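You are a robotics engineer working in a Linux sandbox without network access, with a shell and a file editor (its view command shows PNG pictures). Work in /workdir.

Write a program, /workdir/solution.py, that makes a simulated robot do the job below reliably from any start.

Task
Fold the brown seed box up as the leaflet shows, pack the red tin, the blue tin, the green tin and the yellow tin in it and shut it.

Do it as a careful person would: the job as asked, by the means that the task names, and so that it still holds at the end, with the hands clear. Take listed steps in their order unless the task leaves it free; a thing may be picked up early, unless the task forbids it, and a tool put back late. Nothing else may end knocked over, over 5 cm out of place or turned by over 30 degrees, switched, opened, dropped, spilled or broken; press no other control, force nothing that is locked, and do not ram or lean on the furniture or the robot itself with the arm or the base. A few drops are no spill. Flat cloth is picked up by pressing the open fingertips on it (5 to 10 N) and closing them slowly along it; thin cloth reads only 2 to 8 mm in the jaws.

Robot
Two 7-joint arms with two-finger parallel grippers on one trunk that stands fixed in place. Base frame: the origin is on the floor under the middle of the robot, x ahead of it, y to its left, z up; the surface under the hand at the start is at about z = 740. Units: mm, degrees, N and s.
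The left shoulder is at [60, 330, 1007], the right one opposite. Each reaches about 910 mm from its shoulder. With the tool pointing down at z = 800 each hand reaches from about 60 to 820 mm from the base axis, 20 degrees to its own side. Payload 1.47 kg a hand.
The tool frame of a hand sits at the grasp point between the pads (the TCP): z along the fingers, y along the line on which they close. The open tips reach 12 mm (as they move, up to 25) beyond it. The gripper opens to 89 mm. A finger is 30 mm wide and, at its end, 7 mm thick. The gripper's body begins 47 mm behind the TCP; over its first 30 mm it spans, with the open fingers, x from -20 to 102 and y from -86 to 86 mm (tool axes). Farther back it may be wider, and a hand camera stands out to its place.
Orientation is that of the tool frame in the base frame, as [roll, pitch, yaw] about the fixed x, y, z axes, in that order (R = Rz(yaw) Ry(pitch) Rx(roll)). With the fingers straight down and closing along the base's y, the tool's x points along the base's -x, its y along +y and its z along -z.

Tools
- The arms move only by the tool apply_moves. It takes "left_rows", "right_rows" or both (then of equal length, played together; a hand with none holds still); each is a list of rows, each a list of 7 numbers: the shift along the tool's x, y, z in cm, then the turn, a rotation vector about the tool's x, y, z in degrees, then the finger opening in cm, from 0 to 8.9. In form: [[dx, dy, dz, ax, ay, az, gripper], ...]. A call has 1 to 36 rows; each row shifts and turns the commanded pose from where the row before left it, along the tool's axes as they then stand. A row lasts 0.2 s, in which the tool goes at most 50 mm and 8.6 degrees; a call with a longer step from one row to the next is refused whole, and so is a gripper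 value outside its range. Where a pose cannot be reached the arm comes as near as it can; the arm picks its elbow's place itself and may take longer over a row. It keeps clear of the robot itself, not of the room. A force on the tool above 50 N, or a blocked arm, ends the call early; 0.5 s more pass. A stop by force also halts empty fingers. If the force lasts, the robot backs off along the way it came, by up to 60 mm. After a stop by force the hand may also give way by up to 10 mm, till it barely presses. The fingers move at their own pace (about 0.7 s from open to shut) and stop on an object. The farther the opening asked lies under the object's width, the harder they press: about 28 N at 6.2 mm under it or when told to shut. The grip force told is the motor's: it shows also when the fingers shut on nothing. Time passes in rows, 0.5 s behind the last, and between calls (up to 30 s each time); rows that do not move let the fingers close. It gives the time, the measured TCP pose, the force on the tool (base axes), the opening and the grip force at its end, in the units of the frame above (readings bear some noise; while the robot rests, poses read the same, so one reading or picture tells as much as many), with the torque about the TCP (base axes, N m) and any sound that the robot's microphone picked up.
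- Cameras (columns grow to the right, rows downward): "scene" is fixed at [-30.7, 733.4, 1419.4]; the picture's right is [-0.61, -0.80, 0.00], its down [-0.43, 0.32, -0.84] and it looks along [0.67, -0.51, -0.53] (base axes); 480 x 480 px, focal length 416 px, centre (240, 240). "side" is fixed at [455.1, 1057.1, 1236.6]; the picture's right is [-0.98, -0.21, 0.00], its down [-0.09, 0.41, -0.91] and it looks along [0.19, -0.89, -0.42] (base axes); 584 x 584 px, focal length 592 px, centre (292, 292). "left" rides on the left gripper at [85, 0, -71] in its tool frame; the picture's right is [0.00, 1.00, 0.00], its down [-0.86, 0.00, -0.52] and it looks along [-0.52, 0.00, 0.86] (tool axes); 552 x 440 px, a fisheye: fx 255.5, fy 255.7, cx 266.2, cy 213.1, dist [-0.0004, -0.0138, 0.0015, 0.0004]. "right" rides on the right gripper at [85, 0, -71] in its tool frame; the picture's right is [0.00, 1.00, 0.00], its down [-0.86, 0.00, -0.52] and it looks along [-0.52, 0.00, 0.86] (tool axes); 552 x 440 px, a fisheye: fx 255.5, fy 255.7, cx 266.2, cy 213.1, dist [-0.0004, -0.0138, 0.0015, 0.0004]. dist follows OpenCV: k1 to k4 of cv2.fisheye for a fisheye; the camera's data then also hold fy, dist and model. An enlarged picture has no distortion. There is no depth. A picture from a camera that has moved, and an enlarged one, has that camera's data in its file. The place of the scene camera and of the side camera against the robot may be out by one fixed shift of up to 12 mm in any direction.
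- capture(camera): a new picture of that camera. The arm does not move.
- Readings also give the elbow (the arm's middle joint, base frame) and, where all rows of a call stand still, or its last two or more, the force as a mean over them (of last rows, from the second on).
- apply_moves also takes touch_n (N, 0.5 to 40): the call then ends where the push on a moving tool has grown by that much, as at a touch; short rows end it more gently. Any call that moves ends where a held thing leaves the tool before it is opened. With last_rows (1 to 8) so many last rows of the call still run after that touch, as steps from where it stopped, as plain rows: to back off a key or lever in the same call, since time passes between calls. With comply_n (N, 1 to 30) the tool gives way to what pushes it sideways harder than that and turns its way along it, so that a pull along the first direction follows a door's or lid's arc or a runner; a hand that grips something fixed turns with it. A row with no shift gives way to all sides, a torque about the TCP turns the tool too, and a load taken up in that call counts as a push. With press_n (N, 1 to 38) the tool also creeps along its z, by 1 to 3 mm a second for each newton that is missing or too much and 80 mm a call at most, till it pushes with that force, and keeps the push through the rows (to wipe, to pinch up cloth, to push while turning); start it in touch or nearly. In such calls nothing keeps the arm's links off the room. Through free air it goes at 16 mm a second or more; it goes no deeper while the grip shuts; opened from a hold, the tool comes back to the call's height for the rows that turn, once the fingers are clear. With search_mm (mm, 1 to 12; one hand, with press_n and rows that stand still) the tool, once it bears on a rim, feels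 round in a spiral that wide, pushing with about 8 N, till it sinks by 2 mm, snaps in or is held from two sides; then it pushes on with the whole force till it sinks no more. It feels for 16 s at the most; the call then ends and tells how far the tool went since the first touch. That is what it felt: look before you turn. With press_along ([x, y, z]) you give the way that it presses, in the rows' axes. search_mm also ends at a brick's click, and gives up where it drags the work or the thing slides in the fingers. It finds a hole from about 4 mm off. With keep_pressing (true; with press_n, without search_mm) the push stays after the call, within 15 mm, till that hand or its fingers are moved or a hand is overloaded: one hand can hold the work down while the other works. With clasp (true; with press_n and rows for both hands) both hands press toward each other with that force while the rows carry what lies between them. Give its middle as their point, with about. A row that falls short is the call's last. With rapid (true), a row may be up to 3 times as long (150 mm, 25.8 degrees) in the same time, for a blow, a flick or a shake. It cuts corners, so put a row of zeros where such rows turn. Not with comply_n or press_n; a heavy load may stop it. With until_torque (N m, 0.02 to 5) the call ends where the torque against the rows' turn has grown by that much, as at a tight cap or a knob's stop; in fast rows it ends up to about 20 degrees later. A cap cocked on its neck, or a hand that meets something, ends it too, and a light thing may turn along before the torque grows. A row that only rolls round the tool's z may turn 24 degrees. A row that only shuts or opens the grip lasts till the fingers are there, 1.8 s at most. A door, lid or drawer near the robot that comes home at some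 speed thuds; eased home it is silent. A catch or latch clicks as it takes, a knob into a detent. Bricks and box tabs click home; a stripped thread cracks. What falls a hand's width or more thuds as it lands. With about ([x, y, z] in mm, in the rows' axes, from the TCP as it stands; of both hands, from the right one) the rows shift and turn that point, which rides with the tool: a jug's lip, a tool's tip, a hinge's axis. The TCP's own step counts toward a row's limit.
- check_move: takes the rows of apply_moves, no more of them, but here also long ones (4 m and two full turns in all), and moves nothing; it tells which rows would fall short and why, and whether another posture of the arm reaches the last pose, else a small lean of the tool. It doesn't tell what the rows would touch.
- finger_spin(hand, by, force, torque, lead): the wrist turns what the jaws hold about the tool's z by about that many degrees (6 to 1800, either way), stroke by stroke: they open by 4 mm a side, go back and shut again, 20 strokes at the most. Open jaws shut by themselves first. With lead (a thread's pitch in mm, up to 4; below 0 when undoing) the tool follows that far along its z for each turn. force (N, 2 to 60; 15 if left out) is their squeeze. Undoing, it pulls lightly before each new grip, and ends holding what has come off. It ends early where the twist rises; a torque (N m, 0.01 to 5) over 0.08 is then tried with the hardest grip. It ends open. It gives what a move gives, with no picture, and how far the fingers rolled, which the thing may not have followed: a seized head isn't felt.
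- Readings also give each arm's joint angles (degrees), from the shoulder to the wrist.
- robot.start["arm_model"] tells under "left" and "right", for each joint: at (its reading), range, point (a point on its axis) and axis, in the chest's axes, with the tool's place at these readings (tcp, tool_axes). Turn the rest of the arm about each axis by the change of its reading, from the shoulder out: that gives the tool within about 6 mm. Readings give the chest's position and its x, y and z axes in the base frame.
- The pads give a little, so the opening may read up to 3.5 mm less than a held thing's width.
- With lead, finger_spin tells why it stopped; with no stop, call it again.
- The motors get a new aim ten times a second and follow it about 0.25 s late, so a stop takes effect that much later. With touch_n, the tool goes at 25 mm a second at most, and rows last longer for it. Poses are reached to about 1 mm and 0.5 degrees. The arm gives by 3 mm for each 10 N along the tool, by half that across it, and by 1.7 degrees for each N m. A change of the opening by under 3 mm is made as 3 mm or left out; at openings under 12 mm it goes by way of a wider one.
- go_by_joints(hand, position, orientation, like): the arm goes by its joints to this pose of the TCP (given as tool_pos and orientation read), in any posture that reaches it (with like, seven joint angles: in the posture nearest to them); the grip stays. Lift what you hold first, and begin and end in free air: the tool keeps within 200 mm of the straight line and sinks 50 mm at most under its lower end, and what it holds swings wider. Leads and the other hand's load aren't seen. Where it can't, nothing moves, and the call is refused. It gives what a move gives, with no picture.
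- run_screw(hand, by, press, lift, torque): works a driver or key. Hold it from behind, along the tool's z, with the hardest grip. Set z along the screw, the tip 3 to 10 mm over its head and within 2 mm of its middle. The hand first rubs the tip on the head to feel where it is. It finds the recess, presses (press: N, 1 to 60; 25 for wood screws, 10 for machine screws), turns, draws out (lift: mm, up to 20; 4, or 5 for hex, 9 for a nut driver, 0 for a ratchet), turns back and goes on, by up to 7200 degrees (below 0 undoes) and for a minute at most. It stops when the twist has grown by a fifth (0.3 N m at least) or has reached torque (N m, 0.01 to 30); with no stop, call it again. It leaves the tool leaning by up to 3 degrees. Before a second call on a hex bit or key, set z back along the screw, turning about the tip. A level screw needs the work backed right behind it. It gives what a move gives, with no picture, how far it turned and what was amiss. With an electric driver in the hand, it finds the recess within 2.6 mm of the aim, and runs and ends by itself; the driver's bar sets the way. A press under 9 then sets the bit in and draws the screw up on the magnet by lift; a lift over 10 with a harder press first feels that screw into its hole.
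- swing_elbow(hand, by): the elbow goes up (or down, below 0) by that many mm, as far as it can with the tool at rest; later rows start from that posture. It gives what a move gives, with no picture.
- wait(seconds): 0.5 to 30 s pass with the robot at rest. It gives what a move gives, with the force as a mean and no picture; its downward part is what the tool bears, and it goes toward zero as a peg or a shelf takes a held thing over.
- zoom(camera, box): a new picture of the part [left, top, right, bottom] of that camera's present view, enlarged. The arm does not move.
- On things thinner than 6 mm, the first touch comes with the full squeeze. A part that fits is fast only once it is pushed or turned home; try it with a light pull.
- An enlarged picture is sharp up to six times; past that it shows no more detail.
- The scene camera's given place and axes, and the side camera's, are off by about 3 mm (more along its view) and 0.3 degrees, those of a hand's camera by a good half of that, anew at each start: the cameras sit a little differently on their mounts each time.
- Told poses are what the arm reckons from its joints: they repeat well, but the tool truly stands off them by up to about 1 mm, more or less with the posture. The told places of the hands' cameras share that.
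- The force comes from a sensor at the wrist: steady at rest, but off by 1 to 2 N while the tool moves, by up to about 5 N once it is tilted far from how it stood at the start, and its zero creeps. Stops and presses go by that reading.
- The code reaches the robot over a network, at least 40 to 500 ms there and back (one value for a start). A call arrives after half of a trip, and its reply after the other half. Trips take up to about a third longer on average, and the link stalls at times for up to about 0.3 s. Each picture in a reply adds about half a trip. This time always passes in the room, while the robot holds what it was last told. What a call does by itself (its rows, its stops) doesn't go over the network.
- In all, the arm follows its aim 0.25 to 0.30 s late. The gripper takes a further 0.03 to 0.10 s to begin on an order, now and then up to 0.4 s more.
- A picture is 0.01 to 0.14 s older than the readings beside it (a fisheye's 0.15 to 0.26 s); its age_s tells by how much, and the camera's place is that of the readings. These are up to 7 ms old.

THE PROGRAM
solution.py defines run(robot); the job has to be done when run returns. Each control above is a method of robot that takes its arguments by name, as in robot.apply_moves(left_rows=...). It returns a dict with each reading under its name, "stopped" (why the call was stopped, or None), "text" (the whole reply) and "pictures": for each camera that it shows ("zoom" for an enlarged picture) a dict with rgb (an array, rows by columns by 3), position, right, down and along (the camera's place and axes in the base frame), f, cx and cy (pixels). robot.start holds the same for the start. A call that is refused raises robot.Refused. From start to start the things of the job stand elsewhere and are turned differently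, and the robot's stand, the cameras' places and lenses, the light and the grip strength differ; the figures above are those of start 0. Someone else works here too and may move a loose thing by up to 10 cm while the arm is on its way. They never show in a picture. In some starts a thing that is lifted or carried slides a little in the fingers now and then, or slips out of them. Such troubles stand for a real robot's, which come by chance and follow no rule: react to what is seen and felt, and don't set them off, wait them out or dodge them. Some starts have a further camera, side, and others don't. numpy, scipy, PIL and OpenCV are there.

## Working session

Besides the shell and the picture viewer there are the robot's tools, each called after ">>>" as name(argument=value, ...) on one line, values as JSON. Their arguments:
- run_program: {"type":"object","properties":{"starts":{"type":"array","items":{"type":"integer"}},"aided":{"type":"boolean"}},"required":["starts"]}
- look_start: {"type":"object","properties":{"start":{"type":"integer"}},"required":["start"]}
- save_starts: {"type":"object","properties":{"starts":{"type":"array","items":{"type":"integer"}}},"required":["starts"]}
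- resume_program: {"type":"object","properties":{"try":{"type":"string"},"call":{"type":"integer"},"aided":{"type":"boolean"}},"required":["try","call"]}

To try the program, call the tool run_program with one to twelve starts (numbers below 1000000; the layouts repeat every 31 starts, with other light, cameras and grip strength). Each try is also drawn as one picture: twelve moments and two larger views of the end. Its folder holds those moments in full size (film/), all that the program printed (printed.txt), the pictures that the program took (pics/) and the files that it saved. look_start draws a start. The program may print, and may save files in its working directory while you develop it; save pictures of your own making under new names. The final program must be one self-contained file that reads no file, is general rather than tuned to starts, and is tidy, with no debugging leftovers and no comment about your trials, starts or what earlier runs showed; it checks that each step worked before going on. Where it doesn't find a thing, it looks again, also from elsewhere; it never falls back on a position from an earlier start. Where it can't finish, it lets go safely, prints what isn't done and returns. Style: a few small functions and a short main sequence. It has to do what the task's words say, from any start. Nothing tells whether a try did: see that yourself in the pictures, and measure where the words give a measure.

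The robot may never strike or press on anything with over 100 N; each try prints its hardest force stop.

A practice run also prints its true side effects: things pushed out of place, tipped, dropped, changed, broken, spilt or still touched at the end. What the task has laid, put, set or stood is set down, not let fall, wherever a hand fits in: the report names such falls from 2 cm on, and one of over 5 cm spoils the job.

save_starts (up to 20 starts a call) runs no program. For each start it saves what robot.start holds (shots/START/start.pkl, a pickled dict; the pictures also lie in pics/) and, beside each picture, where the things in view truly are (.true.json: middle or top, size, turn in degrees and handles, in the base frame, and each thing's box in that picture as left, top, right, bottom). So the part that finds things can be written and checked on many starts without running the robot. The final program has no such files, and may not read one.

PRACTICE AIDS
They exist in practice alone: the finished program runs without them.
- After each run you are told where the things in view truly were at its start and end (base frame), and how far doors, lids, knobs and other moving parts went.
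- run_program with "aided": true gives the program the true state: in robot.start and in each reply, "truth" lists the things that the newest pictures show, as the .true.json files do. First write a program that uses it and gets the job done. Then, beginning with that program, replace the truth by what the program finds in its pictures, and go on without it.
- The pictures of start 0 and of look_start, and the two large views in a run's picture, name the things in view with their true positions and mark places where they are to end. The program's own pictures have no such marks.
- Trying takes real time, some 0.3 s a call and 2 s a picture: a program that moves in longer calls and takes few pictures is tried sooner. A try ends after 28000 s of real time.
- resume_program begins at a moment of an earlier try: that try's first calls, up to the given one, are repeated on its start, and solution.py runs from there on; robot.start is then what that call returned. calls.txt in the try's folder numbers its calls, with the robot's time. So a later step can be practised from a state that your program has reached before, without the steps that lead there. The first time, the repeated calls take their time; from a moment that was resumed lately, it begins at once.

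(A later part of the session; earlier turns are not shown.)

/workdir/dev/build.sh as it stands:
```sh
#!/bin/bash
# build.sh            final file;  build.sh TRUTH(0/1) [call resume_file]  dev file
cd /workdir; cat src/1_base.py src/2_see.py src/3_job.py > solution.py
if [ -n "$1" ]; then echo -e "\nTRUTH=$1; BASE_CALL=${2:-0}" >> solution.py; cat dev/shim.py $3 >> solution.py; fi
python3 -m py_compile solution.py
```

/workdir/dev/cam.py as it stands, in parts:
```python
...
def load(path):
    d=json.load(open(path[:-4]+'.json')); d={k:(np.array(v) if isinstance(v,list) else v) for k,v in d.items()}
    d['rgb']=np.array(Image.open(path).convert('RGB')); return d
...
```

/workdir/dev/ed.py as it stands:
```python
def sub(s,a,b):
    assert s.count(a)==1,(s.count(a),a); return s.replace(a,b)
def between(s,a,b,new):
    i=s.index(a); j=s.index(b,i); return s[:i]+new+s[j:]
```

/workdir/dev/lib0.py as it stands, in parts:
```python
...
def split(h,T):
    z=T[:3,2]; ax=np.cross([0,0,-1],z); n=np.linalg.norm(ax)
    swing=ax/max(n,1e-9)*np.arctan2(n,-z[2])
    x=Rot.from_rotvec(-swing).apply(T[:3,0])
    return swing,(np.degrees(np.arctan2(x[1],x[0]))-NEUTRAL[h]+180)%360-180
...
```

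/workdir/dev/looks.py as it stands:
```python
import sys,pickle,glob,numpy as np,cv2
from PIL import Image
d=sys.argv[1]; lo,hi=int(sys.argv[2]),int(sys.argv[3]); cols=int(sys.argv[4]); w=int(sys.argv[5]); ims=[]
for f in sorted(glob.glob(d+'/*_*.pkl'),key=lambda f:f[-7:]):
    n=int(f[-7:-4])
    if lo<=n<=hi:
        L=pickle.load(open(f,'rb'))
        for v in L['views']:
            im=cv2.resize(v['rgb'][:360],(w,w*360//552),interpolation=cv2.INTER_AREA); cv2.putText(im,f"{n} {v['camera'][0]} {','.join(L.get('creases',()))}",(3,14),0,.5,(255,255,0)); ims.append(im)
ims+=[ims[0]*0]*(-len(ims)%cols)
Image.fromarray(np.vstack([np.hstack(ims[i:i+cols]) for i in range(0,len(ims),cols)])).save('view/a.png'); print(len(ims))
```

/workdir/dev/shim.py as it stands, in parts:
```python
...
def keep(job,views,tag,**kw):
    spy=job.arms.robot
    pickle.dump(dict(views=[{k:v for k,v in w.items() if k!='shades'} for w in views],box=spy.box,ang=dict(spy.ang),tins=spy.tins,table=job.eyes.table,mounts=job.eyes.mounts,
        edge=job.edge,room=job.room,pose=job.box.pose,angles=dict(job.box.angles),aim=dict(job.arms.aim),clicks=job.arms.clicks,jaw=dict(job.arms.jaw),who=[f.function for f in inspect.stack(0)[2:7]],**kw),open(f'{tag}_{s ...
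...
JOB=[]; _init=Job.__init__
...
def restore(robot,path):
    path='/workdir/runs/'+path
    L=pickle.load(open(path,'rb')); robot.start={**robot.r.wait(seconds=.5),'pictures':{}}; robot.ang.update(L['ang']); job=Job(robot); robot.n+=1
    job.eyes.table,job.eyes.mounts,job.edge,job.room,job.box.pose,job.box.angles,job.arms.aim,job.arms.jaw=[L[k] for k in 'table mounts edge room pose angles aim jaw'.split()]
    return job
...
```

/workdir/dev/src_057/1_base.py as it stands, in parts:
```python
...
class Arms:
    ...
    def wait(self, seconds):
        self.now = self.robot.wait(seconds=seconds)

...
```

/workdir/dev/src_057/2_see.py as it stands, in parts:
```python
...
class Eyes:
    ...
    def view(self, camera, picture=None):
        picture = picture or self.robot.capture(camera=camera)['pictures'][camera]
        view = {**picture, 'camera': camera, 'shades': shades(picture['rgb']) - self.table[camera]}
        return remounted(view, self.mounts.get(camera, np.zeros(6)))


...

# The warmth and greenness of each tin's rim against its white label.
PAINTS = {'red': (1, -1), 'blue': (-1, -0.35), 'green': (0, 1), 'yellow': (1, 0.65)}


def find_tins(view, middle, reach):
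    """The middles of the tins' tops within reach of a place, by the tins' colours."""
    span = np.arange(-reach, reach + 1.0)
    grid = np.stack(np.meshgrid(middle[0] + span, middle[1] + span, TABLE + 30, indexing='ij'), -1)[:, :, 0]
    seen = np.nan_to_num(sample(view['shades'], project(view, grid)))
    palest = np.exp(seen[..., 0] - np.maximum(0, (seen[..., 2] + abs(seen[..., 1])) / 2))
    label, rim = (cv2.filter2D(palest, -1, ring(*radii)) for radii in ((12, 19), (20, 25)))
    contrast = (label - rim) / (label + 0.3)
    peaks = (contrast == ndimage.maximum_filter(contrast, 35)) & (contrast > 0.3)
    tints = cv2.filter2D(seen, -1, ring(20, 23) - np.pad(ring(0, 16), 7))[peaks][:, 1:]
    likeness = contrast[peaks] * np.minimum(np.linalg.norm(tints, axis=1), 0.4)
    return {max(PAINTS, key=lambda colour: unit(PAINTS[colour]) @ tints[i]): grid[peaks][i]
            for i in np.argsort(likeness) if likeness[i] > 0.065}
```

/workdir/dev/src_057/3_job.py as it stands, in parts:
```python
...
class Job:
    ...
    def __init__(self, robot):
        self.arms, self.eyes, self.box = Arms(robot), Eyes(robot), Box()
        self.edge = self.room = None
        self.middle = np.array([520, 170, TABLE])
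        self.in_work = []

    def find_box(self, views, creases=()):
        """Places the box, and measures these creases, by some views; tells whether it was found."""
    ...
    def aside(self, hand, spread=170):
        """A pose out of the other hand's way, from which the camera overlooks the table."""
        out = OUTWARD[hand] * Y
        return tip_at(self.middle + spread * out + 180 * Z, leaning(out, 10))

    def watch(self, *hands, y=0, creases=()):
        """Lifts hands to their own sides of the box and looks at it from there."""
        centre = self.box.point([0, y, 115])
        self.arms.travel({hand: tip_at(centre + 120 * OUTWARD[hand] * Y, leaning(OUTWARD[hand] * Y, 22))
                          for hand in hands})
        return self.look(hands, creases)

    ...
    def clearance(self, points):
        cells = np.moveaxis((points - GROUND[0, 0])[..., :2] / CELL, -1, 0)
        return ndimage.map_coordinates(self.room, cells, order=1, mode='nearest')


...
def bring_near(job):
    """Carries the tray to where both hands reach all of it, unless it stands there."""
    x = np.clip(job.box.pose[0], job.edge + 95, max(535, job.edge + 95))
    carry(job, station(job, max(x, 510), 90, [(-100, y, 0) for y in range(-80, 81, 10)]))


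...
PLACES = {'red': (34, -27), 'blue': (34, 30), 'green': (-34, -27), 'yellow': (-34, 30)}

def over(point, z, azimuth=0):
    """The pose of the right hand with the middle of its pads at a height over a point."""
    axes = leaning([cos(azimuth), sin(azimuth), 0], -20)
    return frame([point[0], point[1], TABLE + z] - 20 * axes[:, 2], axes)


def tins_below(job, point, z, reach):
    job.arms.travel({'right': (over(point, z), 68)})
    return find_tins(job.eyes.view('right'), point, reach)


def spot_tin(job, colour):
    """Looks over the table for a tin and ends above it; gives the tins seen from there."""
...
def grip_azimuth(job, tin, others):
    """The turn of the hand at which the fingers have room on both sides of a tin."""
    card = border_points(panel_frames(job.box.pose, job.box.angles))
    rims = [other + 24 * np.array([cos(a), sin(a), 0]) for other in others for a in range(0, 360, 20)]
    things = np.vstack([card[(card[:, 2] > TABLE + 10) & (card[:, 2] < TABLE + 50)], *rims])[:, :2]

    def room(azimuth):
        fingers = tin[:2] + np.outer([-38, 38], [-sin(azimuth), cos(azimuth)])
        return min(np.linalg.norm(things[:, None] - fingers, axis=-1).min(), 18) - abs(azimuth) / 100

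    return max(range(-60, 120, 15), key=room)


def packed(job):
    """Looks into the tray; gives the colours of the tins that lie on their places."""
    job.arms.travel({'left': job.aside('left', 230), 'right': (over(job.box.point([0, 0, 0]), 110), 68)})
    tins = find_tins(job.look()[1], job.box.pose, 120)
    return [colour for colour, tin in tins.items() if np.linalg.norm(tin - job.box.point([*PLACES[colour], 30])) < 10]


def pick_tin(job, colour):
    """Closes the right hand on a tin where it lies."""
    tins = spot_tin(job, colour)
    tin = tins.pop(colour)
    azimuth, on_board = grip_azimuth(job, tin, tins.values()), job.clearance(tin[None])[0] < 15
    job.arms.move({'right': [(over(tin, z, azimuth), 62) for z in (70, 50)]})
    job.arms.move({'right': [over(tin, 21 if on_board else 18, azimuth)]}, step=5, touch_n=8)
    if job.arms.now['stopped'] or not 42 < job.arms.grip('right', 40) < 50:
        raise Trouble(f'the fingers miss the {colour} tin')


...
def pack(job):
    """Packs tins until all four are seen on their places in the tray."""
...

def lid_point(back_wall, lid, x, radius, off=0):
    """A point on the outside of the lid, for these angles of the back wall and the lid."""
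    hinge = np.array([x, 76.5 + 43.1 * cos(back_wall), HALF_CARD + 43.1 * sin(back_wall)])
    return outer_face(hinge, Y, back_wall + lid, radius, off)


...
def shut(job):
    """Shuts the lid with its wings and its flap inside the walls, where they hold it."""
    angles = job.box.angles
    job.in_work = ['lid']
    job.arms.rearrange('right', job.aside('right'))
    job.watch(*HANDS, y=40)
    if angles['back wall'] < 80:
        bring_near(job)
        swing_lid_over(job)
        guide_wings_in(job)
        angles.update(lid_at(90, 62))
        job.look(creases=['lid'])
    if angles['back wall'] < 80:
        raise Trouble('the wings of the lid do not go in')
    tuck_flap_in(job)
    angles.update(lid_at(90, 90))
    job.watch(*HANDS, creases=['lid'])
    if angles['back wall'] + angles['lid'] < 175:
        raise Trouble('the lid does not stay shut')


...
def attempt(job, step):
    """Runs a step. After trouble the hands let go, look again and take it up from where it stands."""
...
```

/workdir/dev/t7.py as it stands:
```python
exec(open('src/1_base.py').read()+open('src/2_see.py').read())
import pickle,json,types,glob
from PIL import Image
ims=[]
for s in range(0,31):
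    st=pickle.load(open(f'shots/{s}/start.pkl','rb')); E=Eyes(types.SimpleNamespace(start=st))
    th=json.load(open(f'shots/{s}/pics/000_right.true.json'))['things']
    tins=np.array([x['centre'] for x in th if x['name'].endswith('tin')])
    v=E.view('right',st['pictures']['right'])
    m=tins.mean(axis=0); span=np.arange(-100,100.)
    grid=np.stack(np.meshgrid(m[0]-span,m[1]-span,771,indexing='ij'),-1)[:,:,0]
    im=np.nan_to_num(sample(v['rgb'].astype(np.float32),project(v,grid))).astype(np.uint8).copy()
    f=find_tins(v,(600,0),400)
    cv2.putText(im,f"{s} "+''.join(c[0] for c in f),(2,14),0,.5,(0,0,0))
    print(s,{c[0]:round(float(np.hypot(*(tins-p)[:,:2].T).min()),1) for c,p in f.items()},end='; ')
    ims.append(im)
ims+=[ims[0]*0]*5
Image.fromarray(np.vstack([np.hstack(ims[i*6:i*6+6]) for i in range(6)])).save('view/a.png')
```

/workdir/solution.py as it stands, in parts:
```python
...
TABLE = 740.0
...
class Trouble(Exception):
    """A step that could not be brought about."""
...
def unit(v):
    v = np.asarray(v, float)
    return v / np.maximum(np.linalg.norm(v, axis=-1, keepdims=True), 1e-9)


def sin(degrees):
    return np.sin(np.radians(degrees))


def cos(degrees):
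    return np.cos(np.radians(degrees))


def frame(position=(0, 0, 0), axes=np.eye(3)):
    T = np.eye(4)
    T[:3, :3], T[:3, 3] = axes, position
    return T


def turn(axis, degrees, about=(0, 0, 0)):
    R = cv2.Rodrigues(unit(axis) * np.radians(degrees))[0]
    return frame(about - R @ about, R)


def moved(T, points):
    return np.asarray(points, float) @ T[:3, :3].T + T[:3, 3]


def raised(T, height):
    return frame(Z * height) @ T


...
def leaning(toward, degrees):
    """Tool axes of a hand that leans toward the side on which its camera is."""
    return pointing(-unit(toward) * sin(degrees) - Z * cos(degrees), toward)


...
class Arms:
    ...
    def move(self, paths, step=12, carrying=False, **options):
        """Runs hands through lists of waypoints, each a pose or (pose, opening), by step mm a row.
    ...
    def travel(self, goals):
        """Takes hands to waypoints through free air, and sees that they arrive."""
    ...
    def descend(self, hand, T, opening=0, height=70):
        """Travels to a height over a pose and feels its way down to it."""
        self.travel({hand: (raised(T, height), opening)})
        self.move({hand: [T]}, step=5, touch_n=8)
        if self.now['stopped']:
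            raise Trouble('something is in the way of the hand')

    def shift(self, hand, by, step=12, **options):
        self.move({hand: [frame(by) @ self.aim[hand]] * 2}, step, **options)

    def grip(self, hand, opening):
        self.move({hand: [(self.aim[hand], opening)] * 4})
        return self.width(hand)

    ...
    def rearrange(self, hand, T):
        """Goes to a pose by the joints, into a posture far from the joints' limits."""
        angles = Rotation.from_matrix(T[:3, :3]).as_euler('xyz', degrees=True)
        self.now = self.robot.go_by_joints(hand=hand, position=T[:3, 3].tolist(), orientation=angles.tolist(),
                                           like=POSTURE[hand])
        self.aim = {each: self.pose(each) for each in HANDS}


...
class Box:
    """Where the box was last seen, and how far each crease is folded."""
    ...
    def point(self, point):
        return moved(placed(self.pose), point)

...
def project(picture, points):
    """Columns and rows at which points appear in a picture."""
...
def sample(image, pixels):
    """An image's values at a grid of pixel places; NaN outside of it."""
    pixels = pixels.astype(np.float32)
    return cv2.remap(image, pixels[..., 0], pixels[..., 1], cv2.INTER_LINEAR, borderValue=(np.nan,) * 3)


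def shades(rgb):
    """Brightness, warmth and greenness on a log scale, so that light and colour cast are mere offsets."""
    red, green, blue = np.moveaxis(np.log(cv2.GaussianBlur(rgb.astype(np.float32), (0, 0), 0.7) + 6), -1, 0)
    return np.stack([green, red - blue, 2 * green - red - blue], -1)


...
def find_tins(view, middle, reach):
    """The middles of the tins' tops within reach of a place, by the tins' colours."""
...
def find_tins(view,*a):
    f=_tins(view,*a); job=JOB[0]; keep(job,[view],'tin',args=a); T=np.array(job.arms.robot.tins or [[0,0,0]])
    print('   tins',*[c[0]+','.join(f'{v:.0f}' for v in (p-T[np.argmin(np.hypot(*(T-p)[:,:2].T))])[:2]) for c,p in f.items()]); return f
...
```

```bash
cd /workdir
ls runs/053_start29 | grep tin_ | tr '\n' ' ' | cut -c1-400; python3 dev/looks.py runs/053_start29 352 366 4 340
```

```text
tin_268.pkl tin_281.pkl tin_283.pkl tin_294.pkl tin_297.pkl tin_299.pkl tin_310.pkl tin_314.pkl tin_316.pkl tin_328.pkl tin_331.pkl tin_333.pkl tin_351.pkl tin_354.pkl tin_356.pkl tin_358.pkl tin_361.pkl tin_364.pkl tin_366.pkl tin_380.pkl tin_383.pkl tin_385.pkl tin_387.pkl tin_389.pkl tin_391.pkl tin_393.pkl tin_407.pkl tin_410.pkl tin_412.pkl tin_414.pkl tin_416.pkl tin_418.pkl tin_420.pkl tin_
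8
```

View /workdir/view/a.png

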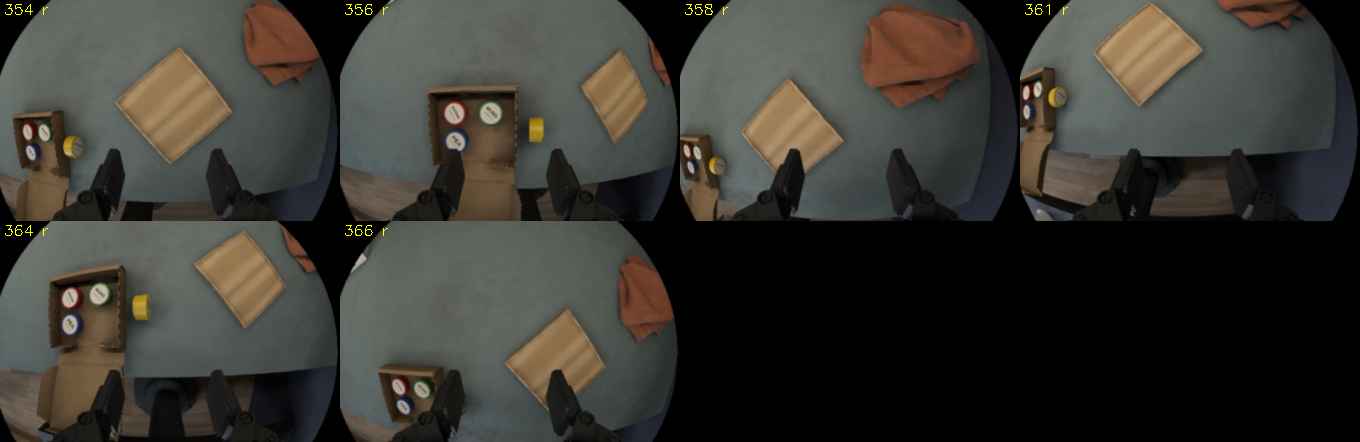

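```bash
cd /workdir && dev/build.sh && cat > dev/t14.py <<'EOF'
import sys,glob,pickle; sys.path.insert(0,'/workdir')
import solution as S, numpy as np
np.set_printoptions(precision=2,suppress=True,linewidth=200)
R={c:[] for c in [*S.PAINTS,'table','label','card','board']}
for d in sorted(glob.glob('runs/05[357]*')):
    fs=sorted(glob.glob(d+'/tin_*.pkl'))
    for f in fs[:14]:
        L=pickle.load(open(f,'rb')); v=L['views'][0]; raw=S.shades(v['rgb']); raw[...,0]-=L['table']['right'][0]; v={**v,'shades':S.shades(v['rgb'])-L['table']['right']}
        R['table'].append(L['table']['right']*[0,1,1])
        for c,p in S.find_tins(v,*L['args']).items():
            u=S.unit((v['position']-p)*[1,1,0])
            R['label'].append(np.nanmedian(S.sample(raw,S.project(v,np.array([[p+15*u,p-15*u]])))[0],axis=0))
            if np.hypot(*(v['position']-p)[:2])>100 and p[1]<0:
                R[c].append(np.nanmedian(S.sample(raw,S.project(v,np.array([[p+23*u-z*S.Z for z in (6,10,14)]])))[0],axis=0))
                R['board'].append(S.sample(raw,S.project(v,np.array([[p+32*u-25*S.Z]])))[0,0])
        if L['args'][1]==120:
            b=S.Box(); b.pose=L['pose']
            for q in ((0,0,3),(70,0,3),(79,0,25),(0,-66,20)): R['card'].append(S.sample(raw,S.project(v,b.point(q)[None,None]))[0,0])
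for c,r in R.items(): print(c,len(r),*np.nanpercentile(r,[3,50,97],axis=0).T)
EOF
python3 dev/t14.py 2>/dev/null
```

```text
red 6 [-1.37 -1.23 -1.08] [1.39 1.43 1.49] [-0.86 -0.79 -0.4 ]
blue 19 [-1.36 -0.86 -0.56] [-0.54 -0.29  0.06] [-0.33 -0.22 -0.05]
green 36 [-1.24 -0.52 -0.27] [0.23 0.52 0.73] [0.11 1.01 1.27]
yellow 45 [-1.19 -0.5  -0.06] [0.38 1.81 2.07] [0.04 1.1  1.37]
table 228 [0. 0. 0.] [-0.01  0.08  0.22] [0.07 0.12 0.14]
label 528 [-0.29  0.54  0.74] [0.02 0.2  0.32] [-0.01  0.04  0.1 ]
card 340 [-1.11 -0.68  0.04] [0.44 0.63 0.82] [-0.05  0.06  0.12]
board 106 [-0.56 -0.04  0.25] [0.48 0.61 0.75] [0.01 0.09 0.15]
```

```bash
cd /workdir && cat > /tmp/p.py <<'EOF'
import sys; sys.path.insert(0,'dev')
from ed import *
s=open('src/2_see.py').read()
s=sub(s,"# The warmth and greenness of each tin's rim against its white label.","# The hue of each tin's paint, as warmth and greenness.")
s=sub(s,"'red': (1, -1), 'blue': (-1, -0.35), 'green': (0, 1), 'yellow': (1, 0.65)}","'red': (1, -0.85), 'blue': (-1, -0.45), 'green': (0.2, 1), 'yellow': (1, 0.62)}\nAROUND = np.array([(cos(a), sin(a), 0) for a in range(0, 360, 15)])")
s=sub(s,'''def find_tins(view, middle, reach):
    """The middles of the tins' tops within reach of a place, by the tins' colours."""
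    span = np.arange(-reach, reach + 1.0)
    grid = np.stack(np.meshgrid(middle[0] + span, middle[1] + span, TABLE + 30, indexing='ij'), -1)[:, :, 0]
    seen = np.nan_to_num(sample(view['shades'], project(view, grid)))
''','''def at_tin_height(view, middle, reach):
    """A millimetre grid round a place, level with the tins' tops, and what a view shows there."""
    span = np.arange(-reach, reach + 1.0)
    grid = np.stack(np.meshgrid(middle[0] + span, middle[1] + span, TABLE + 30, indexing='ij'), -1)[:, :, 0]
    return grid, np.nan_to_num(sample(view['shades'], project(view, grid)))


def find_tins(view, middle, reach):
    """The middles of the upright tins' white labels within reach of a place, by the tins' colours."""
    grid, seen = at_tin_height(view, middle, reach)
''')
s+='''

def paint_patch(view, colour, middle, reach):
    """The grid points behind which a view shows a patch of this paint as large as a tin, or None."""
    grid, seen = at_tin_height(view, middle, reach)
    depth = seen[..., 1:] @ unit(PAINTS[colour])
    painted = (depth > np.maximum(0.4, cos(22) * np.linalg.norm(seen[..., 1:], axis=-1))) & (seen[..., 0] > -2.2)
    numbers = ndimage.label(painted)[0]
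    return max((grid[part][numbers[part] == number] for number, part in enumerate(ndimage.find_objects(numbers), 1)
                if 35 < max(numbers[part].shape) < 80), key=len, default=None)


def fit_tin(sights):
    """The middle of a tin in any attitude and its axis toward the label, from pairs of eye and paint patch."""
    rims = np.vstack([24 * AROUND + height * Z for height in (-12.5, 12.5)])

    def pose(values):
        return frame(values[:3]) @ turn(Z, values[3]) @ turn(Y, values[4])

    def on_grid(eye, points):
        return eye + (points - eye) * (eye[2] - TABLE - 30) / (eye[2] - points[..., 2:])

    def misses(values):
        points = moved(pose(values), rims)
        return np.ravel([(on_grid(eye, points) @ AROUND.T).max(axis=0) - (patch @ AROUND.T).max(axis=0)
                         for eye, patch in sights])

    def unpainted(axis):
        return sum(max(0, unit(eye - middle) @ axis - 0.1)
                   * (np.linalg.norm(patch - on_grid(eye, middle + 12.5 * axis), axis=1).min() - 1.5)
                   for eye, patch in sights)

    fits = [least_squares(misses, [*sights[0][1].mean(axis=0), azimuth, tilt], loss='soft_l1')
            for azimuth in range(0, 360, 60) for tilt in (20, 70)]
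    axis, middle = pose(min(fits, key=lambda found: found.cost).x)[:3, 2:].T
    return middle, max((axis, -axis), key=unpainted)
'''
open('src/2_see.py','w').write(s)

s=open('src/3_job.py').read()
s=sub(s,"        self.in_work = []\n\n    def find_box","        self.in_work, self.taken_from = [], {}\n\n    def find_box")
s=sub(s,'''    def watch(self,''','''    def unwind(self, *hands):
        """Takes hands aside and their arms back into the usual posture."""
        self.arms.travel({hand: self.aside(hand) for hand in hands})
        for hand in hands:
            self.arms.rearrange(hand, self.aside(hand))

    def watch(self,''')
s=between(s,"def over(","def tins_below",'''def over(point, z, azimuth=0, lean=20):
    """The pose of a hand that leans away from its camera, with the middle of its pads at a height over a point."""
    axes = leaning([cos(azimuth), sin(azimuth), 0], -lean)
    return frame([point[0], point[1], TABLE + z] - 20 * axes[:, 2], axes)


def view_from_above(job, point, z):
    job.arms.travel({'right': (over(point, z), 68)})
    return job.eyes.view('right')


''')
s=sub(s,'''    job.arms.travel({'right': (over(point, z), 68)})
    return find_tins(job.eyes.view('right'), point, reach)
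''','''    return find_tins(view_from_above(job, point, z), point, reach)
''')
s=sub(s,"rims = [other + 24 * np.array([cos(a), sin(a), 0]) for other in others for a in range(0, 360, 20)]","rims = [other + 24 * AROUND for other in others]")
s=between(s,"def pick_tin(","def lid_point(",'''def grip_tin(arms, colour, T):
    """Lowers the right hand round a tin, feeling for anything in the way, and closes it."""
    arms.descend('right', T, 62, height=45)
    if not 42 < arms.grip('right', 40) < 50:
        raise Trouble(f'the fingers miss the {colour} tin')


def pick_tin(job, colour):
    tins = spot_tin(job, colour)
    tin = tins.pop(colour)
    on_board = job.clearance(tin[None])[0] < 15
    grip_tin(job.arms, colour, over(tin, 21 if on_board else 18, grip_azimuth(job, tin, tins.values())))
    job.taken_from.setdefault(colour, tin)


def set_tin_down(arms, goal):
    """Carries a tin just over the wall and lowers it till it touches; where something is in the way, back again."""
    for low in (goal, arms.aim['right']):
        above = [raised(T, TABLE + 64 - moved(T, 20 * Z)[2]) for T in (arms.aim['right'], low)]
        arms.move({'right': above}, step=25, carrying=True)
        arms.move({'right': [raised(low, -6)]}, step=4, touch_n=3)
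        if arms.pose('right')[2, 3] < low[2, 3] + 12:
            break
    arms.grip('right', 54)
    arms.shift('right', 60 * Z)


def locate_fallen_tin(job, colour):
    """Looks for a tin by its paint along the way that it was carried, then from several sides; gives middle and axis."""
    for point in np.linspace(job.box.point([0, 0, 0]), job.taken_from[colour], 4):
        patch = paint_patch(view_from_above(job, point, 150), colour, point, 220)
        if patch is not None:
            near = patch.mean(axis=0)
            views = [view_from_above(job, near + [x, y, 0], 130) for x, y in ((10, -20), (-40, -120), (-130, -20), (-90, 70))]
            sights = [(view['position'], paint_patch(view, colour, near, 70)) for view in views]
            sights = [sight for sight in sights if sight[1] is not None]
            if len(sights) > 1:
                return fit_tin(sights)
    return None


def right_fallen_tin(job, colour):
    """Takes a tin that has slipped and doesn't lie flat back to where it stood, turning its label upward."""
    middle, axis = locate_fallen_tin(job, colour) or (TABLE * Z, Z)
    tilt, toward = np.degrees([np.arccos(axis[2]), np.arctan2(axis[1], axis[0])])
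    if tilt > 15 or middle[2] > TABLE + 30:
        azimuth = (toward + 60) % 180 - 60
        turned = min(tilt, 42) * cos(toward - azimuth)
        grip_tin(job.arms, colour, over(middle, max(middle[2] - TABLE, 18), azimuth, 15))
        set_tin_down(job.arms, over(job.taken_from[colour], 24, 90, 15 + turned), height=76)


def pack(job):
    """Packs tins until all four are seen on their places in the tray."""
    job.in_work = []
    job.unwind('right')
    for _ in range(3 * len(PLACES)):
        inside = packed(job)
        bring_near(job)
        colour = next((colour for colour in PLACES if colour not in inside), None)
        if not colour:
            return
        job.arms.travel({'left': job.aside('left', 230)})
        if colour in job.taken_from:
            right_fallen_tin(job, colour)
        pick_tin(job, colour)
        set_tin_down(job.arms, over(job.box.point([*PLACES[colour], 0]), 18, job.box.pose[2] - 90))
    raise Trouble('the tins do not get to their places')


''')
s=sub(s,"def set_tin_down(arms, goal):","def set_tin_down(arms, goal, height=64):")
s=sub(s,"TABLE + 64 - moved","TABLE + height - moved")
s=sub(s,'''    job.arms.rearrange('right', job.aside('right'))
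''','''    job.unwind('right')
''')
open('src/3_job.py','w').write(s)
EOF
python3 /tmp/p.py && dev/build.sh && cat > dev/t15.py <<'EOF'
import sys,glob,pickle,time; sys.path.insert(0,'/workdir')
import solution as S, numpy as np
np.set_printoptions(precision=2,suppress=True,linewidth=200)
V=[]
for n in (351,354,356,364):
    L=pickle.load(open(f'runs/053_start29/tin_{n}.pkl','rb')); v=L['views'][0]; V.append({**v,'shades':S.shades(v['rgb'])-L['table']['right']})
print(L['tins'])
for c in S.PAINTS:
    s=[(v['position'],S.paint_patch(v,c,[540,100],220)) for v in V]; s=[x for x in s if x[1] is not None]; t=time.time()
    print(c,[len(x[1]) for x in s],S.fit_tin(s) if len(s)>1 else None,round(time.time()-t,1))
EOF
python3 dev/t15.py; python3 dev/t7.py 2>&1 | tail -4 | cut -c1-200
```

```text
[[564.0, 204.0, 755.0], [508.0, 204.0, 755.0], [564.0, 134.0, 755.0], [533.0, 50.0, 763.0]]
red [751, 1852, 999, 1291] (array([563.99, 206.47, 751.98]), array([-0.04, -0.  ,  1.  ])) 0.5
blue [481, 805, 392, 493] (array([504.3 , 211.55, 740.59]), array([-0.16,  0.56,  0.81])) 0.4
green [489, 472, 468, 449] (array([563.77, 137.53, 749.54]), array([-0.04,  0.72,  0.69])) 0.9
yellow [1887, 1770, 1403, 1380] (array([533.34,  52.34, 760.04]), array([ 0.02, -0.99,  0.12])) 0.6
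0 {'b': 2.2, 'g': 1.4, 'y': 2.8, 'r': 2.8}; 1 {'b': 1.4, 'g': 1.4, 'y': 3.2, 'r': 1.4}; 2 {'b': 3.0, 'g': 3.0, 'y': 3.0, 'r': 3.0}; 3 {'b': 1.4, 'g': 1.4, 'r': 1.4, 'y': 1.4}; 4 {'b': 2.8, 'y': 1.4, '
```

```bash
cd /workdir && python3 dev/t7.py 2>&1 | tail -1 | python3 -c "
import sys,re
t=sys.stdin.read(); print([e for e in t.split('; ') if e.count(':')<4 or max(map(float,re.findall(r'\d+\.\d',e)))>6])"; cat > /tmp/p.py <<'EOF'
import sys; sys.path.insert(0,'dev')
from ed import *
s=open('src/2_see.py').read()
s=sub(s,"np.maximum(0.4, cos(22)","np.maximum(0.28, cos(22)")
s=sub(s,"numbers = ndimage.label(painted)[0]","numbers = ndimage.label(ndimage.binary_dilation(painted, iterations=2))[0] * painted")
s=sub(s,"(seen[..., 0] > -2.2)","(seen[..., 0] + 2 * depth > -0.1)")
open('src/2_see.py','w').write(s)
EOF
python3 /tmp/p.py && dev/build.sh && python3 dev/t15.py; grep -n "set_tin_down\|pick_tin" runs/057_start101/log.txt | head -5 | cut -c1-80; ls runs/057_start101 | grep "look_2[5-9]"
```

```text
["11 {'b': 4.1, 'g': 3.2, 'y': 4.5}", '']
[[564.0, 204.0, 755.0], [508.0, 204.0, 755.0], [564.0, 134.0, 755.0], [533.0, 50.0, 763.0]]
red [821, 2104, 1109, 1477] (array([563.63, 206.23, 752.47]), array([-0.06,  0.01,  1.  ])) 0.5
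blue [518, 757, 421, 484] (array([504.53, 211.49, 741.89]), array([-0.15,  0.59,  0.8 ])) 0.4
green [527, 524, 536, 528] (array([563.68, 137.54, 749.44]), array([-0.04,  0.73,  0.69])) 0.7
yellow [1930, 1890, 1449, 1429] (array([533.34,  51.93, 760.16]), array([ 0.03, -0.99,  0.14])) 0.6
258:274 t585 pick_tin rw62.0 
259:275 t586 pick_tin 
260:276 t588 grip<pick_tin rw46.4 
261:277 t591 set_tin_down 
262:278 t595 set_tin_down  stopped in row 14 (right hand): the force on the tool
look_253.pkl
look_257.pkl
look_268.pkl
look_284.pkl
```

```bash
cd /workdir; cat > dev/r3.py <<'EOF'

_fit_tin=fit_tin
def fit_tin(s):
    r=_fit_tin(s); T=np.array(JOB[0].arms.robot.tins); print('   FIT',[len(x[1]) for x in s],r[0],(r[1]*100).round(),'true',T[np.argmin(np.linalg.norm(T-r[0],axis=1))]); return r
_patch=paint_patch
def paint_patch(view,*a):
    keep(JOB[0],[view],'tin',args=a); return _patch(view,*a)
DROPS={'red':(-72,-10),'blue':(-90,0),'green':(22,-27),'yellow':(2,30)}
def resume(robot):
    job=restore(robot,f'057_start101/look_{BASE_CALL}.pkl'); arms,box=job.arms,job.box
    ALL=dict(PLACES); PLACES.clear()
    for c,p in DROPS.items():
        PLACES[c]=ALL[c]
        arms.travel({'left': job.aside('left', 230)}); pick_tin(job,c)
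        T=over(box.point([*p,0]),64)
        arms.move({'right':[raised(arms.aim['right'],43),T]},step=25); arms.grip('right',70); arms.shift('right',70*Z); arms.wait(2)
        print('DROP',c,[(t['centre'],t.get('tilt')) for t in robot.capture(camera='right')['truth'] if t['name']=='tin' and t['centre'][1]>0])
        print('RESULT',attempt(job,pack))
EOF
dev/build.sh 1 268 dev/r3.py
```

```text
(no output)
```

>>> resume_program(try="057_start101", call=268, aided=true)

```text
start 101: the program ran to its end; ended at 1237 s after 464 calls; force stops 0; side effects: none; picture: runs/058_start101/film.png
truly, at the start (base frame, mm): brown seed box middle [520.0, 216.0, 741.0], turned -22.0 degrees; tin middle [605.0, -65.0, 758.0], turned -118.0 degrees; brown seed box inside top [520.0, 217.0, 743.0], turned -22.0 degrees; tin middle [581.0, -146.0, 758.0], turned -109.0 degrees; tin middle [685.0, -89.0, 758.0], turned -100.0 degrees; tin middle [662.0, -169.0, 758.0], turned -91.0 degrees; tin board middle [633.0, -117.0, 745.0], turned -106.0 degrees; brown seed box left front ear middle [386.0, 162.0, 741.0], turned to -0.0 degrees (shut 90.0, open 0.0); brown seed box front wall middle [482.0, 125.0, 741.0], turned to -0.0 degrees (shut 90.0, open 0.0); brown seed box wall top middle [473.0, 102.0, 741.0], turned to -0.0 degrees (shut 90.0, open 0.0); brown seed box left side middle [425.0, 255.0, 741.0], turned to 0.0 degrees (shut 90.0, open 0.0); brown seed box inner wall middle [463.0, 79.0, 741.0], turned to 0.0 degrees (shut 90.0, open 0.0); brown seed box right front ear middle [577.0, 84.0, 741.0], turned to -0.0 degrees (shut 90.0, open 0.0); brown seed box left back ear middle [462.0, 345.0, 741.0], turned to 0.0 degrees (shut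 90.0, open 0.0); brown seed box right side middle [615.0, 176.0, 741.0], turned to 0.0 degrees (shut 90.0, open 0.0); brown seed box back wall middle [557.0, 307.0, 741.0], turned to -0.0 degrees (shut 90.0, open 0.0)
truly, at the end (base frame, mm): brown seed box middle [531.0, 172.0, 741.0], turned 89.0 degrees; tin middle [560.0, 207.0, 755.0], turned -145.0 degrees; brown seed box inside top [529.0, 172.0, 743.0], turned 89.0 degrees; tin middle [503.0, 205.0, 755.0], turned -116.0 degrees; tin middle [554.0, 142.0, 755.0], turned -31.0 degrees; tin middle [500.0, 124.0, 756.0], turned 95.0 degrees; brown seed box right side middle [532.0, 253.0, 763.0], turned to 90.8 degrees (shut 90.0, open 0.0); brown seed box left side middle [530.0, 91.0, 763.0], turned to 91.8 degrees (shut 90.0, open 0.0); brown seed box right lid wing middle [367.0, 257.0, 821.0], turned to 64.6 degrees (shut 90.0, open 0.0); brown seed box left lid wing middle [365.0, 89.0, 821.0], turned to 63.4 degrees (shut 90.0, open 0.0); brown seed box right back ear middle [458.0, 229.0, 763.0], turned to 90.2 degrees (shut 90.0, open 0.0); brown seed box left back ear middle [456.0, 116.0, 762.0], turned to 87.5 degrees (shut 90.0, open 0.0); brown seed box right front ear middle [605.0, 225.0, 763.0], turned to 89.6 degrees (shut 90.0, open 0.0); brown seed box left front ear middle [603.0, 117.0, 762.0], turned to 89.6 degrees (shut 90.0, open 0.0); brown seed box wall top middle [604.0, 171.0, 785.0], turned to 80.8 degrees (shut 90.0, open 0.0); tin board middle [633.0, -117.0, 745.0], turned -106.0 degrees
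truly, parts that move: brown seed box left front ear turns from 90 (shut) to 0 (open) degrees: -0 at the start, -73.5 to 155 on the way, 89.6 at the end; brown seed box front wall turns from 90 (shut) to 0 (open) degrees: -0 at the start, -1 to 90.6 on the way, 89.4 at the end; brown seed box wall top turns from 90 (shut) to 0 (open) degrees: -0 at the start, -0 to 80.8 on the way, 80.8 at the end; brown seed box left side turns from 90 (shut) to 0 (open) degrees: 0 at the start, 0 to 159 on the way, 91.8 at the end; brown seed box inner wall turns from 90 (shut) to 0 (open) degrees: 0 at the start, 0 to 107.6 on the way, 98.1 at the end; brown seed box right front ear turns from 90 (shut) to 0 (open) degrees: -0 at the start, -68.9 to 155.1 on the way, 89.6 at the end; brown seed box left back ear turns from 90 (shut) to 0 (open) degrees: 0 at the start, -73.5 to 160.1 on the way, 87.5 at the end; brown seed box right side turns from 90 (shut) to 0 (open) degrees: 0 at the start, 0 to 157.5 on the way, 90.8 at the end
```

```bash
cd /workdir; grep -E "DROP|FIT|RESULT|Trouble|reach|Error|grip<grip_tin|line " runs/058*/log.txt | grep -v "was asked" | cut -c1-200 | head -60
```

```text
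277 t590 grip<grip_tin rw46.4 
DROP red [([549.0, 110.0, 766.0], 83)]
   FIT [1363, 1442, 1402, 1485] [548.5 111.9 761.8] [ 0. 98. 18.] true [549. 110. 766.]
303 t630 grip<grip_tin rw46.4 
314 t653 grip<grip_tin rw46.9 
RESULT True
330 t678 grip<grip_tin rw46.9 
DROP blue [([564.0, 206.0, 755.0], 0), ([538.0, 75.0, 763.0], 88)]
   FIT [1182, 1242, 1179, 1109] [537.2  77.1 756. ] [  -0. -100.   -3.] true [538.  75. 763.]
Trouble: something is in the way of the hand
   FIT [1208, 1227, 1205, 1159] [538.4  76.9 756.5] [   0. -100.   -0.] true [539.  76. 763.]
Trouble: something is in the way of the hand
   FIT [1199, 1237, 1234, 1210] [538.4  77.6 755.9] [  -0. -100.    1.] true [539.  76. 763.]
Trouble: something is in the way of the hand
   FIT [1161, 1269, 1234, 1229] [538.2  77.6 757.1] [  -2. -100.   -0.] true [539.  76. 763.]
448 t835 grip<grip_tin rw46.4 
459 t856 grip<grip_tin rw46.4 
RESULT True
475 t881 grip<grip_tin rF1,1,-2 rw46.4 
DROP green [([566.0, 210.0, 755.0], 0), ([509.0, 207.0, 755.0], 0), ([549.0, 148.0, 766.0], 83)]
   FIT [1158, 1030, 1201, 1386] [548.5 150.4 758.2] [ 45. -89.   2.] true [549. 148. 766.]
500 t918 grip<grip_tin rw46.4 
501 t922 set_tin_down  right hand out of reach, approached as far as the arm can: row 14 (row 14: the arm is stretched; short by 11.0 mm and 2.0 degrees) [[9.4, 2.6, -23.2, 117.9, 12.1, 62.7, 70.0], [
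512 t943 grip<grip_tin rw46.4 
RESULT True
528 t967 grip<grip_tin rw46.9 
DROP yellow [([566.0, 210.0, 755.0], 0), ([509.0, 208.0, 755.0], 0), ([568.0, 141.0, 755.0], 0), ([510.0, 129.0, 756.0], 180)]
Trouble: the yellow tin is nowhere to be seen
   FIT [1917, 1925, 1915] [510.3 130.3 751.9] [   3.    6. -100.] true [510. 129. 756.]
602 t1062 grip<grip_tin rF1,-2,9 rw43.6 
Trouble: the yellow tin is nowhere to be seen
   FIT [1927, 1918] [507.2 127.8 751.2] [  -1.    5. -100.] true [507. 127. 756.]
Trouble: something is in the way of the hand
   FIT [1912, 1852, 1921] [504.8 126.9 753. ] [  4.  33. -94.] true [505. 126. 756.]
Trouble: something is in the way of the hand
Trouble: the yellow tin is nowhere to be seen
RESULT False
```

```bash
cd /workdir; cat > /tmp/p.py <<'EOF'
import sys; sys.path.insert(0,'dev')
from ed import *
s=open('src/3_job.py').read()
s=between(s,"def locate_fallen_tin(","def pack(",'''def locate_fallen_tin(job, colour):
    """Looks for a tin by its paint along the way that it was carried, then from several sides."""
    for point in np.linspace(job.box.point([0, 0, 0]), job.taken_from[colour], 5):
        patch = paint_patch(view_from_above(job, point - 45 * X, 150), colour, point, 220)
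        if patch is not None:
            near = patch.mean(axis=0)
            views = [view_from_above(job, near - [x, y, 0], 130) for x, y in ((0, 10), (40, 120), (130, 20), (90, -70))]
            sights = [(view['position'], paint_patch(view, colour, near, 70)) for view in views]
            sights = [sight for sight in sights if sight[1] is not None]
            if len(sights) > 2:
                return fit_tin(sights)
    return None


def right_fallen_tin(job, colour):
    """Takes a tin that has slipped and doesn't stand upright back to where it stood, turning its label upward."""
    neighbours = [job.box.point([*PLACES[other], 0]) for other in job.taken_from if other != colour]
    for _ in range(3):
        middle, axis = locate_fallen_tin(job, colour) or (TABLE * Z, Z)
        tilt, toward = np.degrees([np.arccos(axis[2]), np.arctan2(axis[1], axis[0])])
        if tilt < 20 and middle[2] < TABLE + 28:
            return
        if tilt > 135:
            azimuth, lean, turned = grip_azimuth(job, middle, neighbours), -12, 70
        else:
            azimuth = (toward + 60) % 180 - 60
            lean, turned = 15, min(tilt, 42) * cos(toward - azimuth)
        grip_tin(job.arms, colour, over(middle + 6 * axis, max(middle[2] + 4 - TABLE, 19 + 7 * sin(tilt)), azimuth, lean))
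        set_tin_down(job.arms, over(job.taken_from[colour], 29, 100, lean + turned), height=78)


''')
open('src/3_job.py','w').write(s)
s=open('dev/r3.py').read()
s=sub(s,"{'red':(-72,-10),'blue':(-90,0),'green':(22,-27),'yellow':(2,30)}","{'red':(-64,-10),'blue':(-90,0),'green':(2,30),'yellow':(-32,-25)}")
open('dev/r3.py','w').write(s)
EOF
python3 /tmp/p.py && dev/build.sh 1 268 dev/r3.py
```

```text
(no output)
```

>>> resume_program(try="057_start101", call=268, aided=true)

```text
start 101: the program ran to its end; ended at 1234 s after 430 calls; force stops 0; side effects: none; picture: runs/059_start101/film.png
truly, at the start (base frame, mm): brown seed box middle [520.0, 216.0, 741.0], turned -22.0 degrees; tin middle [605.0, -65.0, 758.0], turned -118.0 degrees; brown seed box inside top [520.0, 217.0, 743.0], turned -22.0 degrees; tin middle [581.0, -146.0, 758.0], turned -109.0 degrees; tin middle [685.0, -89.0, 758.0], turned -100.0 degrees; tin middle [662.0, -169.0, 758.0], turned -91.0 degrees; tin board middle [633.0, -117.0, 745.0], turned -106.0 degrees; brown seed box left front ear middle [386.0, 162.0, 741.0], turned to -0.0 degrees (shut 90.0, open 0.0); brown seed box front wall middle [482.0, 125.0, 741.0], turned to -0.0 degrees (shut 90.0, open 0.0); brown seed box wall top middle [473.0, 102.0, 741.0], turned to -0.0 degrees (shut 90.0, open 0.0); brown seed box left side middle [425.0, 255.0, 741.0], turned to 0.0 degrees (shut 90.0, open 0.0); brown seed box inner wall middle [463.0, 79.0, 741.0], turned to 0.0 degrees (shut 90.0, open 0.0); brown seed box right front ear middle [577.0, 84.0, 741.0], turned to -0.0 degrees (shut 90.0, open 0.0); brown seed box left back ear middle [462.0, 345.0, 741.0], turned to 0.0 degrees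 (shut 90.0, open 0.0); brown seed box right side middle [615.0, 176.0, 741.0], turned to 0.0 degrees (shut 90.0, open 0.0); brown seed box back wall middle [557.0, 307.0, 741.0], turned to -0.0 degrees (shut 90.0, open 0.0)
truly, at the end (base frame, mm): brown seed box middle [537.0, 170.0, 741.0], turned 89.0 degrees; tin middle [564.0, 204.0, 755.0], turned 90.0 degrees; brown seed box inside top [535.0, 170.0, 743.0], turned 89.0 degrees; tin middle [509.0, 201.0, 755.0], turned -94.0 degrees; tin middle [562.0, 140.0, 755.0], turned 48.0 degrees; tin middle [507.0, 137.0, 755.0], turned -36.0 degrees; brown seed box wall top middle [611.0, 169.0, 785.0], turned to 80.8 degrees (shut 90.0, open 0.0); brown seed box inner wall middle [607.0, 169.0, 764.0], turned to 98.1 degrees (shut 90.0, open 0.0); brown seed box left side middle [536.0, 89.0, 763.0], turned to 91.8 degrees (shut 90.0, open 0.0); brown seed box front wall middle [614.0, 169.0, 763.0], turned to 89.4 degrees (shut 90.0, open 0.0); brown seed box right side middle [538.0, 251.0, 763.0], turned to 90.8 degrees (shut 90.0, open 0.0); brown seed box left back ear middle [464.0, 114.0, 762.0], turned to 91.5 degrees (shut 90.0, open 0.0); brown seed box right back ear middle [465.0, 228.0, 763.0], turned to 90.3 degrees (shut 90.0, open 0.0); brown seed box back wall middle [443.0, 171.0, 754.0], turned to 35.1 degrees (shut 90.0, open 0.0); brown seed box lid middle [366.0, 172.0, 807.0], turned to -0.4 degrees (shut 90.0, open 0.0); brown seed box right lid wing middle [373.0, 256.0, 821.0], turned to 64.6 degrees (shut 90.0, open 0.0)
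truly, parts that move: brown seed box left front ear turns from 90 (shut) to 0 (open) degrees: -0 at the start, -0 to 89.6 on the way, 89.6 at the end; brown seed box front wall turns from 90 (shut) to 0 (open) degrees: -0 at the start, -0 to 89.4 on the way, 89.4 at the end; brown seed box wall top turns from 90 (shut) to 0 (open) degrees: -0 at the start, -0 to 80.8 on the way, 80.8 at the end; brown seed box left side turns from 90 (shut) to 0 (open) degrees: 0 at the start, 0 to 91.8 on the way, 91.8 at the end; brown seed box inner wall turns from 90 (shut) to 0 (open) degrees: 0 at the start, 0 to 98.1 on the way, 98.1 at the end; brown seed box right front ear turns from 90 (shut) to 0 (open) degrees: -0 at the start, -0 to 89.6 on the way, 89.6 at the end; brown seed box left back ear turns from 90 (shut) to 0 (open) degrees: 0 at the start, 0 to 91.5 on the way, 91.5 at the end; brown seed box right side turns from 90 (shut) to 0 (open) degrees: 0 at the start, 0 to 90.8 on the way, 90.8 at the end
```

```bash
cd /workdir; grep -E "DROP|FIT|RESULT|Trouble|reach|Error|line " runs/059*/log.txt | grep -v "was asked" | cut -c1-170 | head -50
```

```text
DROP red [([543.0, 155.0, 756.0], 180)]
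   FIT [1723, 1962, 1841, 1857] [542.8 157.4 749.7] [  -0.    1. -100.] true [543. 155. 756.]
301 t622 travel<descend rw62.0  right hand out of reach, approached as far as the arm can: row 6 (row 6: the arm is stretched; short by 6.0 mm and 1.0 degrees) [[60.6, 10
302 t623 travel<descend  right hand out of reach, approached as far as the arm can: row 2 (row 2: the arm is stretched; short by 3.0 mm and 1.0 degrees) [[60.6, 10.7, -77
303 t624 travel<descend  right hand out of reach, approached as far as the arm can: row 2 (row 2: the arm is stretched; short by 3.0 mm and 0.0 degrees) [[60.6, 10.7, -77
304 t626 descend  right hand out of reach, approached as far as the arm can: row 9 (row 9: the arm is stretched; short by 5.0 mm and 0.0 degrees) [[60.6, 10.7, -77.8, 117
306 t629 set_tin_down rw40.0  right hand out of reach, approached as far as the arm can: row 2 (row 2: the arm is stretched; short by 10.0 mm and 0.0 degrees) stopped in 
Trouble: stopped in row 3 (right hand): the held thing left the tool; the commanded pose is now the measured one
309 t632 let_go  right hand out of reach, approached as far as the arm can: row 1 (row 1: the arm is stretched; short by 6.0 mm and 0.0 degrees) [[60.6, 10.7, -77.8, 117.
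   FIT [1745, 1957, 1834, 1864] [538.6 159.8 749.8] [   0.   -0. -100.] true [539. 158. 756.]
335 t665 travel<descend rw62.0  right hand out of reach, approached as far as the arm can: row 6 (row 6: the arm is stretched; short by 4.0 mm and 1.0 degrees) [[2.0, 2.3
340 t674 set_tin_down  right hand out of reach, approached as far as the arm can: row 2 (row 2: the arm is stretched; short by 20.0 mm and 0.0 degrees) [[2.0, 2.3, -15.7,
343 t681 shift<set_tin_down  right hand out of reach, approached as far as the arm can: row 6 (row 6: the arm is stretched; short by 5.0 mm and 0.0 degrees) [[2.0, 2.3, -
344 t682 travel<view_from_above rw68.4  right hand out of reach, approached as far as the arm can: row 1 (row 1: the arm is stretched; short by 19.0 mm and 7.0 degrees) [
   FIT [1758, 1990, 1811, 1868] [486.5 159.7 749.4] [   2.    5. -100.] true [487. 158. 756.]
   FIT [1321, 1399, 1393, 1455] [603.4 -69.7 762.2] [-20.  97.  10.] true [604. -71. 769.]
RESULT True
DROP blue [([562.0, 207.0, 755.0], 0), ([539.0, 76.0, 763.0], 86)]
   FIT [1162, 1217, 1202, 1141] [538.7  77.6 756.6] [   1. -100.    2.] true [539.  76. 763.]
   FIT [505, 514, 435, 560] [ 573.6 -126.3  749.4] [  1.  -1. 100.] true [ 575. -127.  758.]
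RESULT True
DROP green [([562.0, 207.0, 755.0], 0), ([509.0, 205.0, 755.0], 0), ([512.0, 134.0, 756.0], 180)]
   FIT [1606, 1747, 1575, 1699] [511.4 136.6 746.1] [   8.    3. -100.] true [512. 134. 756.]
   FIT [1169, 1089, 1217, 1162] [681.5 -94.9 760.7] [-25.  96.   9.] true [682. -96. 769.]
   FIT [511, 501, 603, 642] [686.7 -95.5 750.4] [ -1.   1. 100.] true [687. -97. 758.]
RESULT True
DROP yellow [([562.0, 217.0, 755.0], 0), ([509.0, 205.0, 755.0], 0), ([563.0, 138.0, 755.0], 0), ([569.0, 157.0, 780.0], 0)]
   FIT [828, 955, 922, 916] [561.9 218.9 753.5] [ -2.  -5. 100.] true [562. 217. 755.]
   FIT [827, 1056, 914, 917] [562.9 219.5 752.3] [  1.   5. 100.] true [563. 218. 755.]
   FIT [177, 452, 335, 237] [560.6 132.9 740.9] [60. 76. 24.] true [564. 135. 755.]
   FIT [561, 663, 585, 639] [564.3 137.1 749.8] [ -0.   0. 100.] true [564. 135. 755.]
   FIT [845, 925, 1054, 1171] [685.1 -70.5 754. ] [  0.  -1. 100.] true [685. -72. 758.]
RESULT True
```

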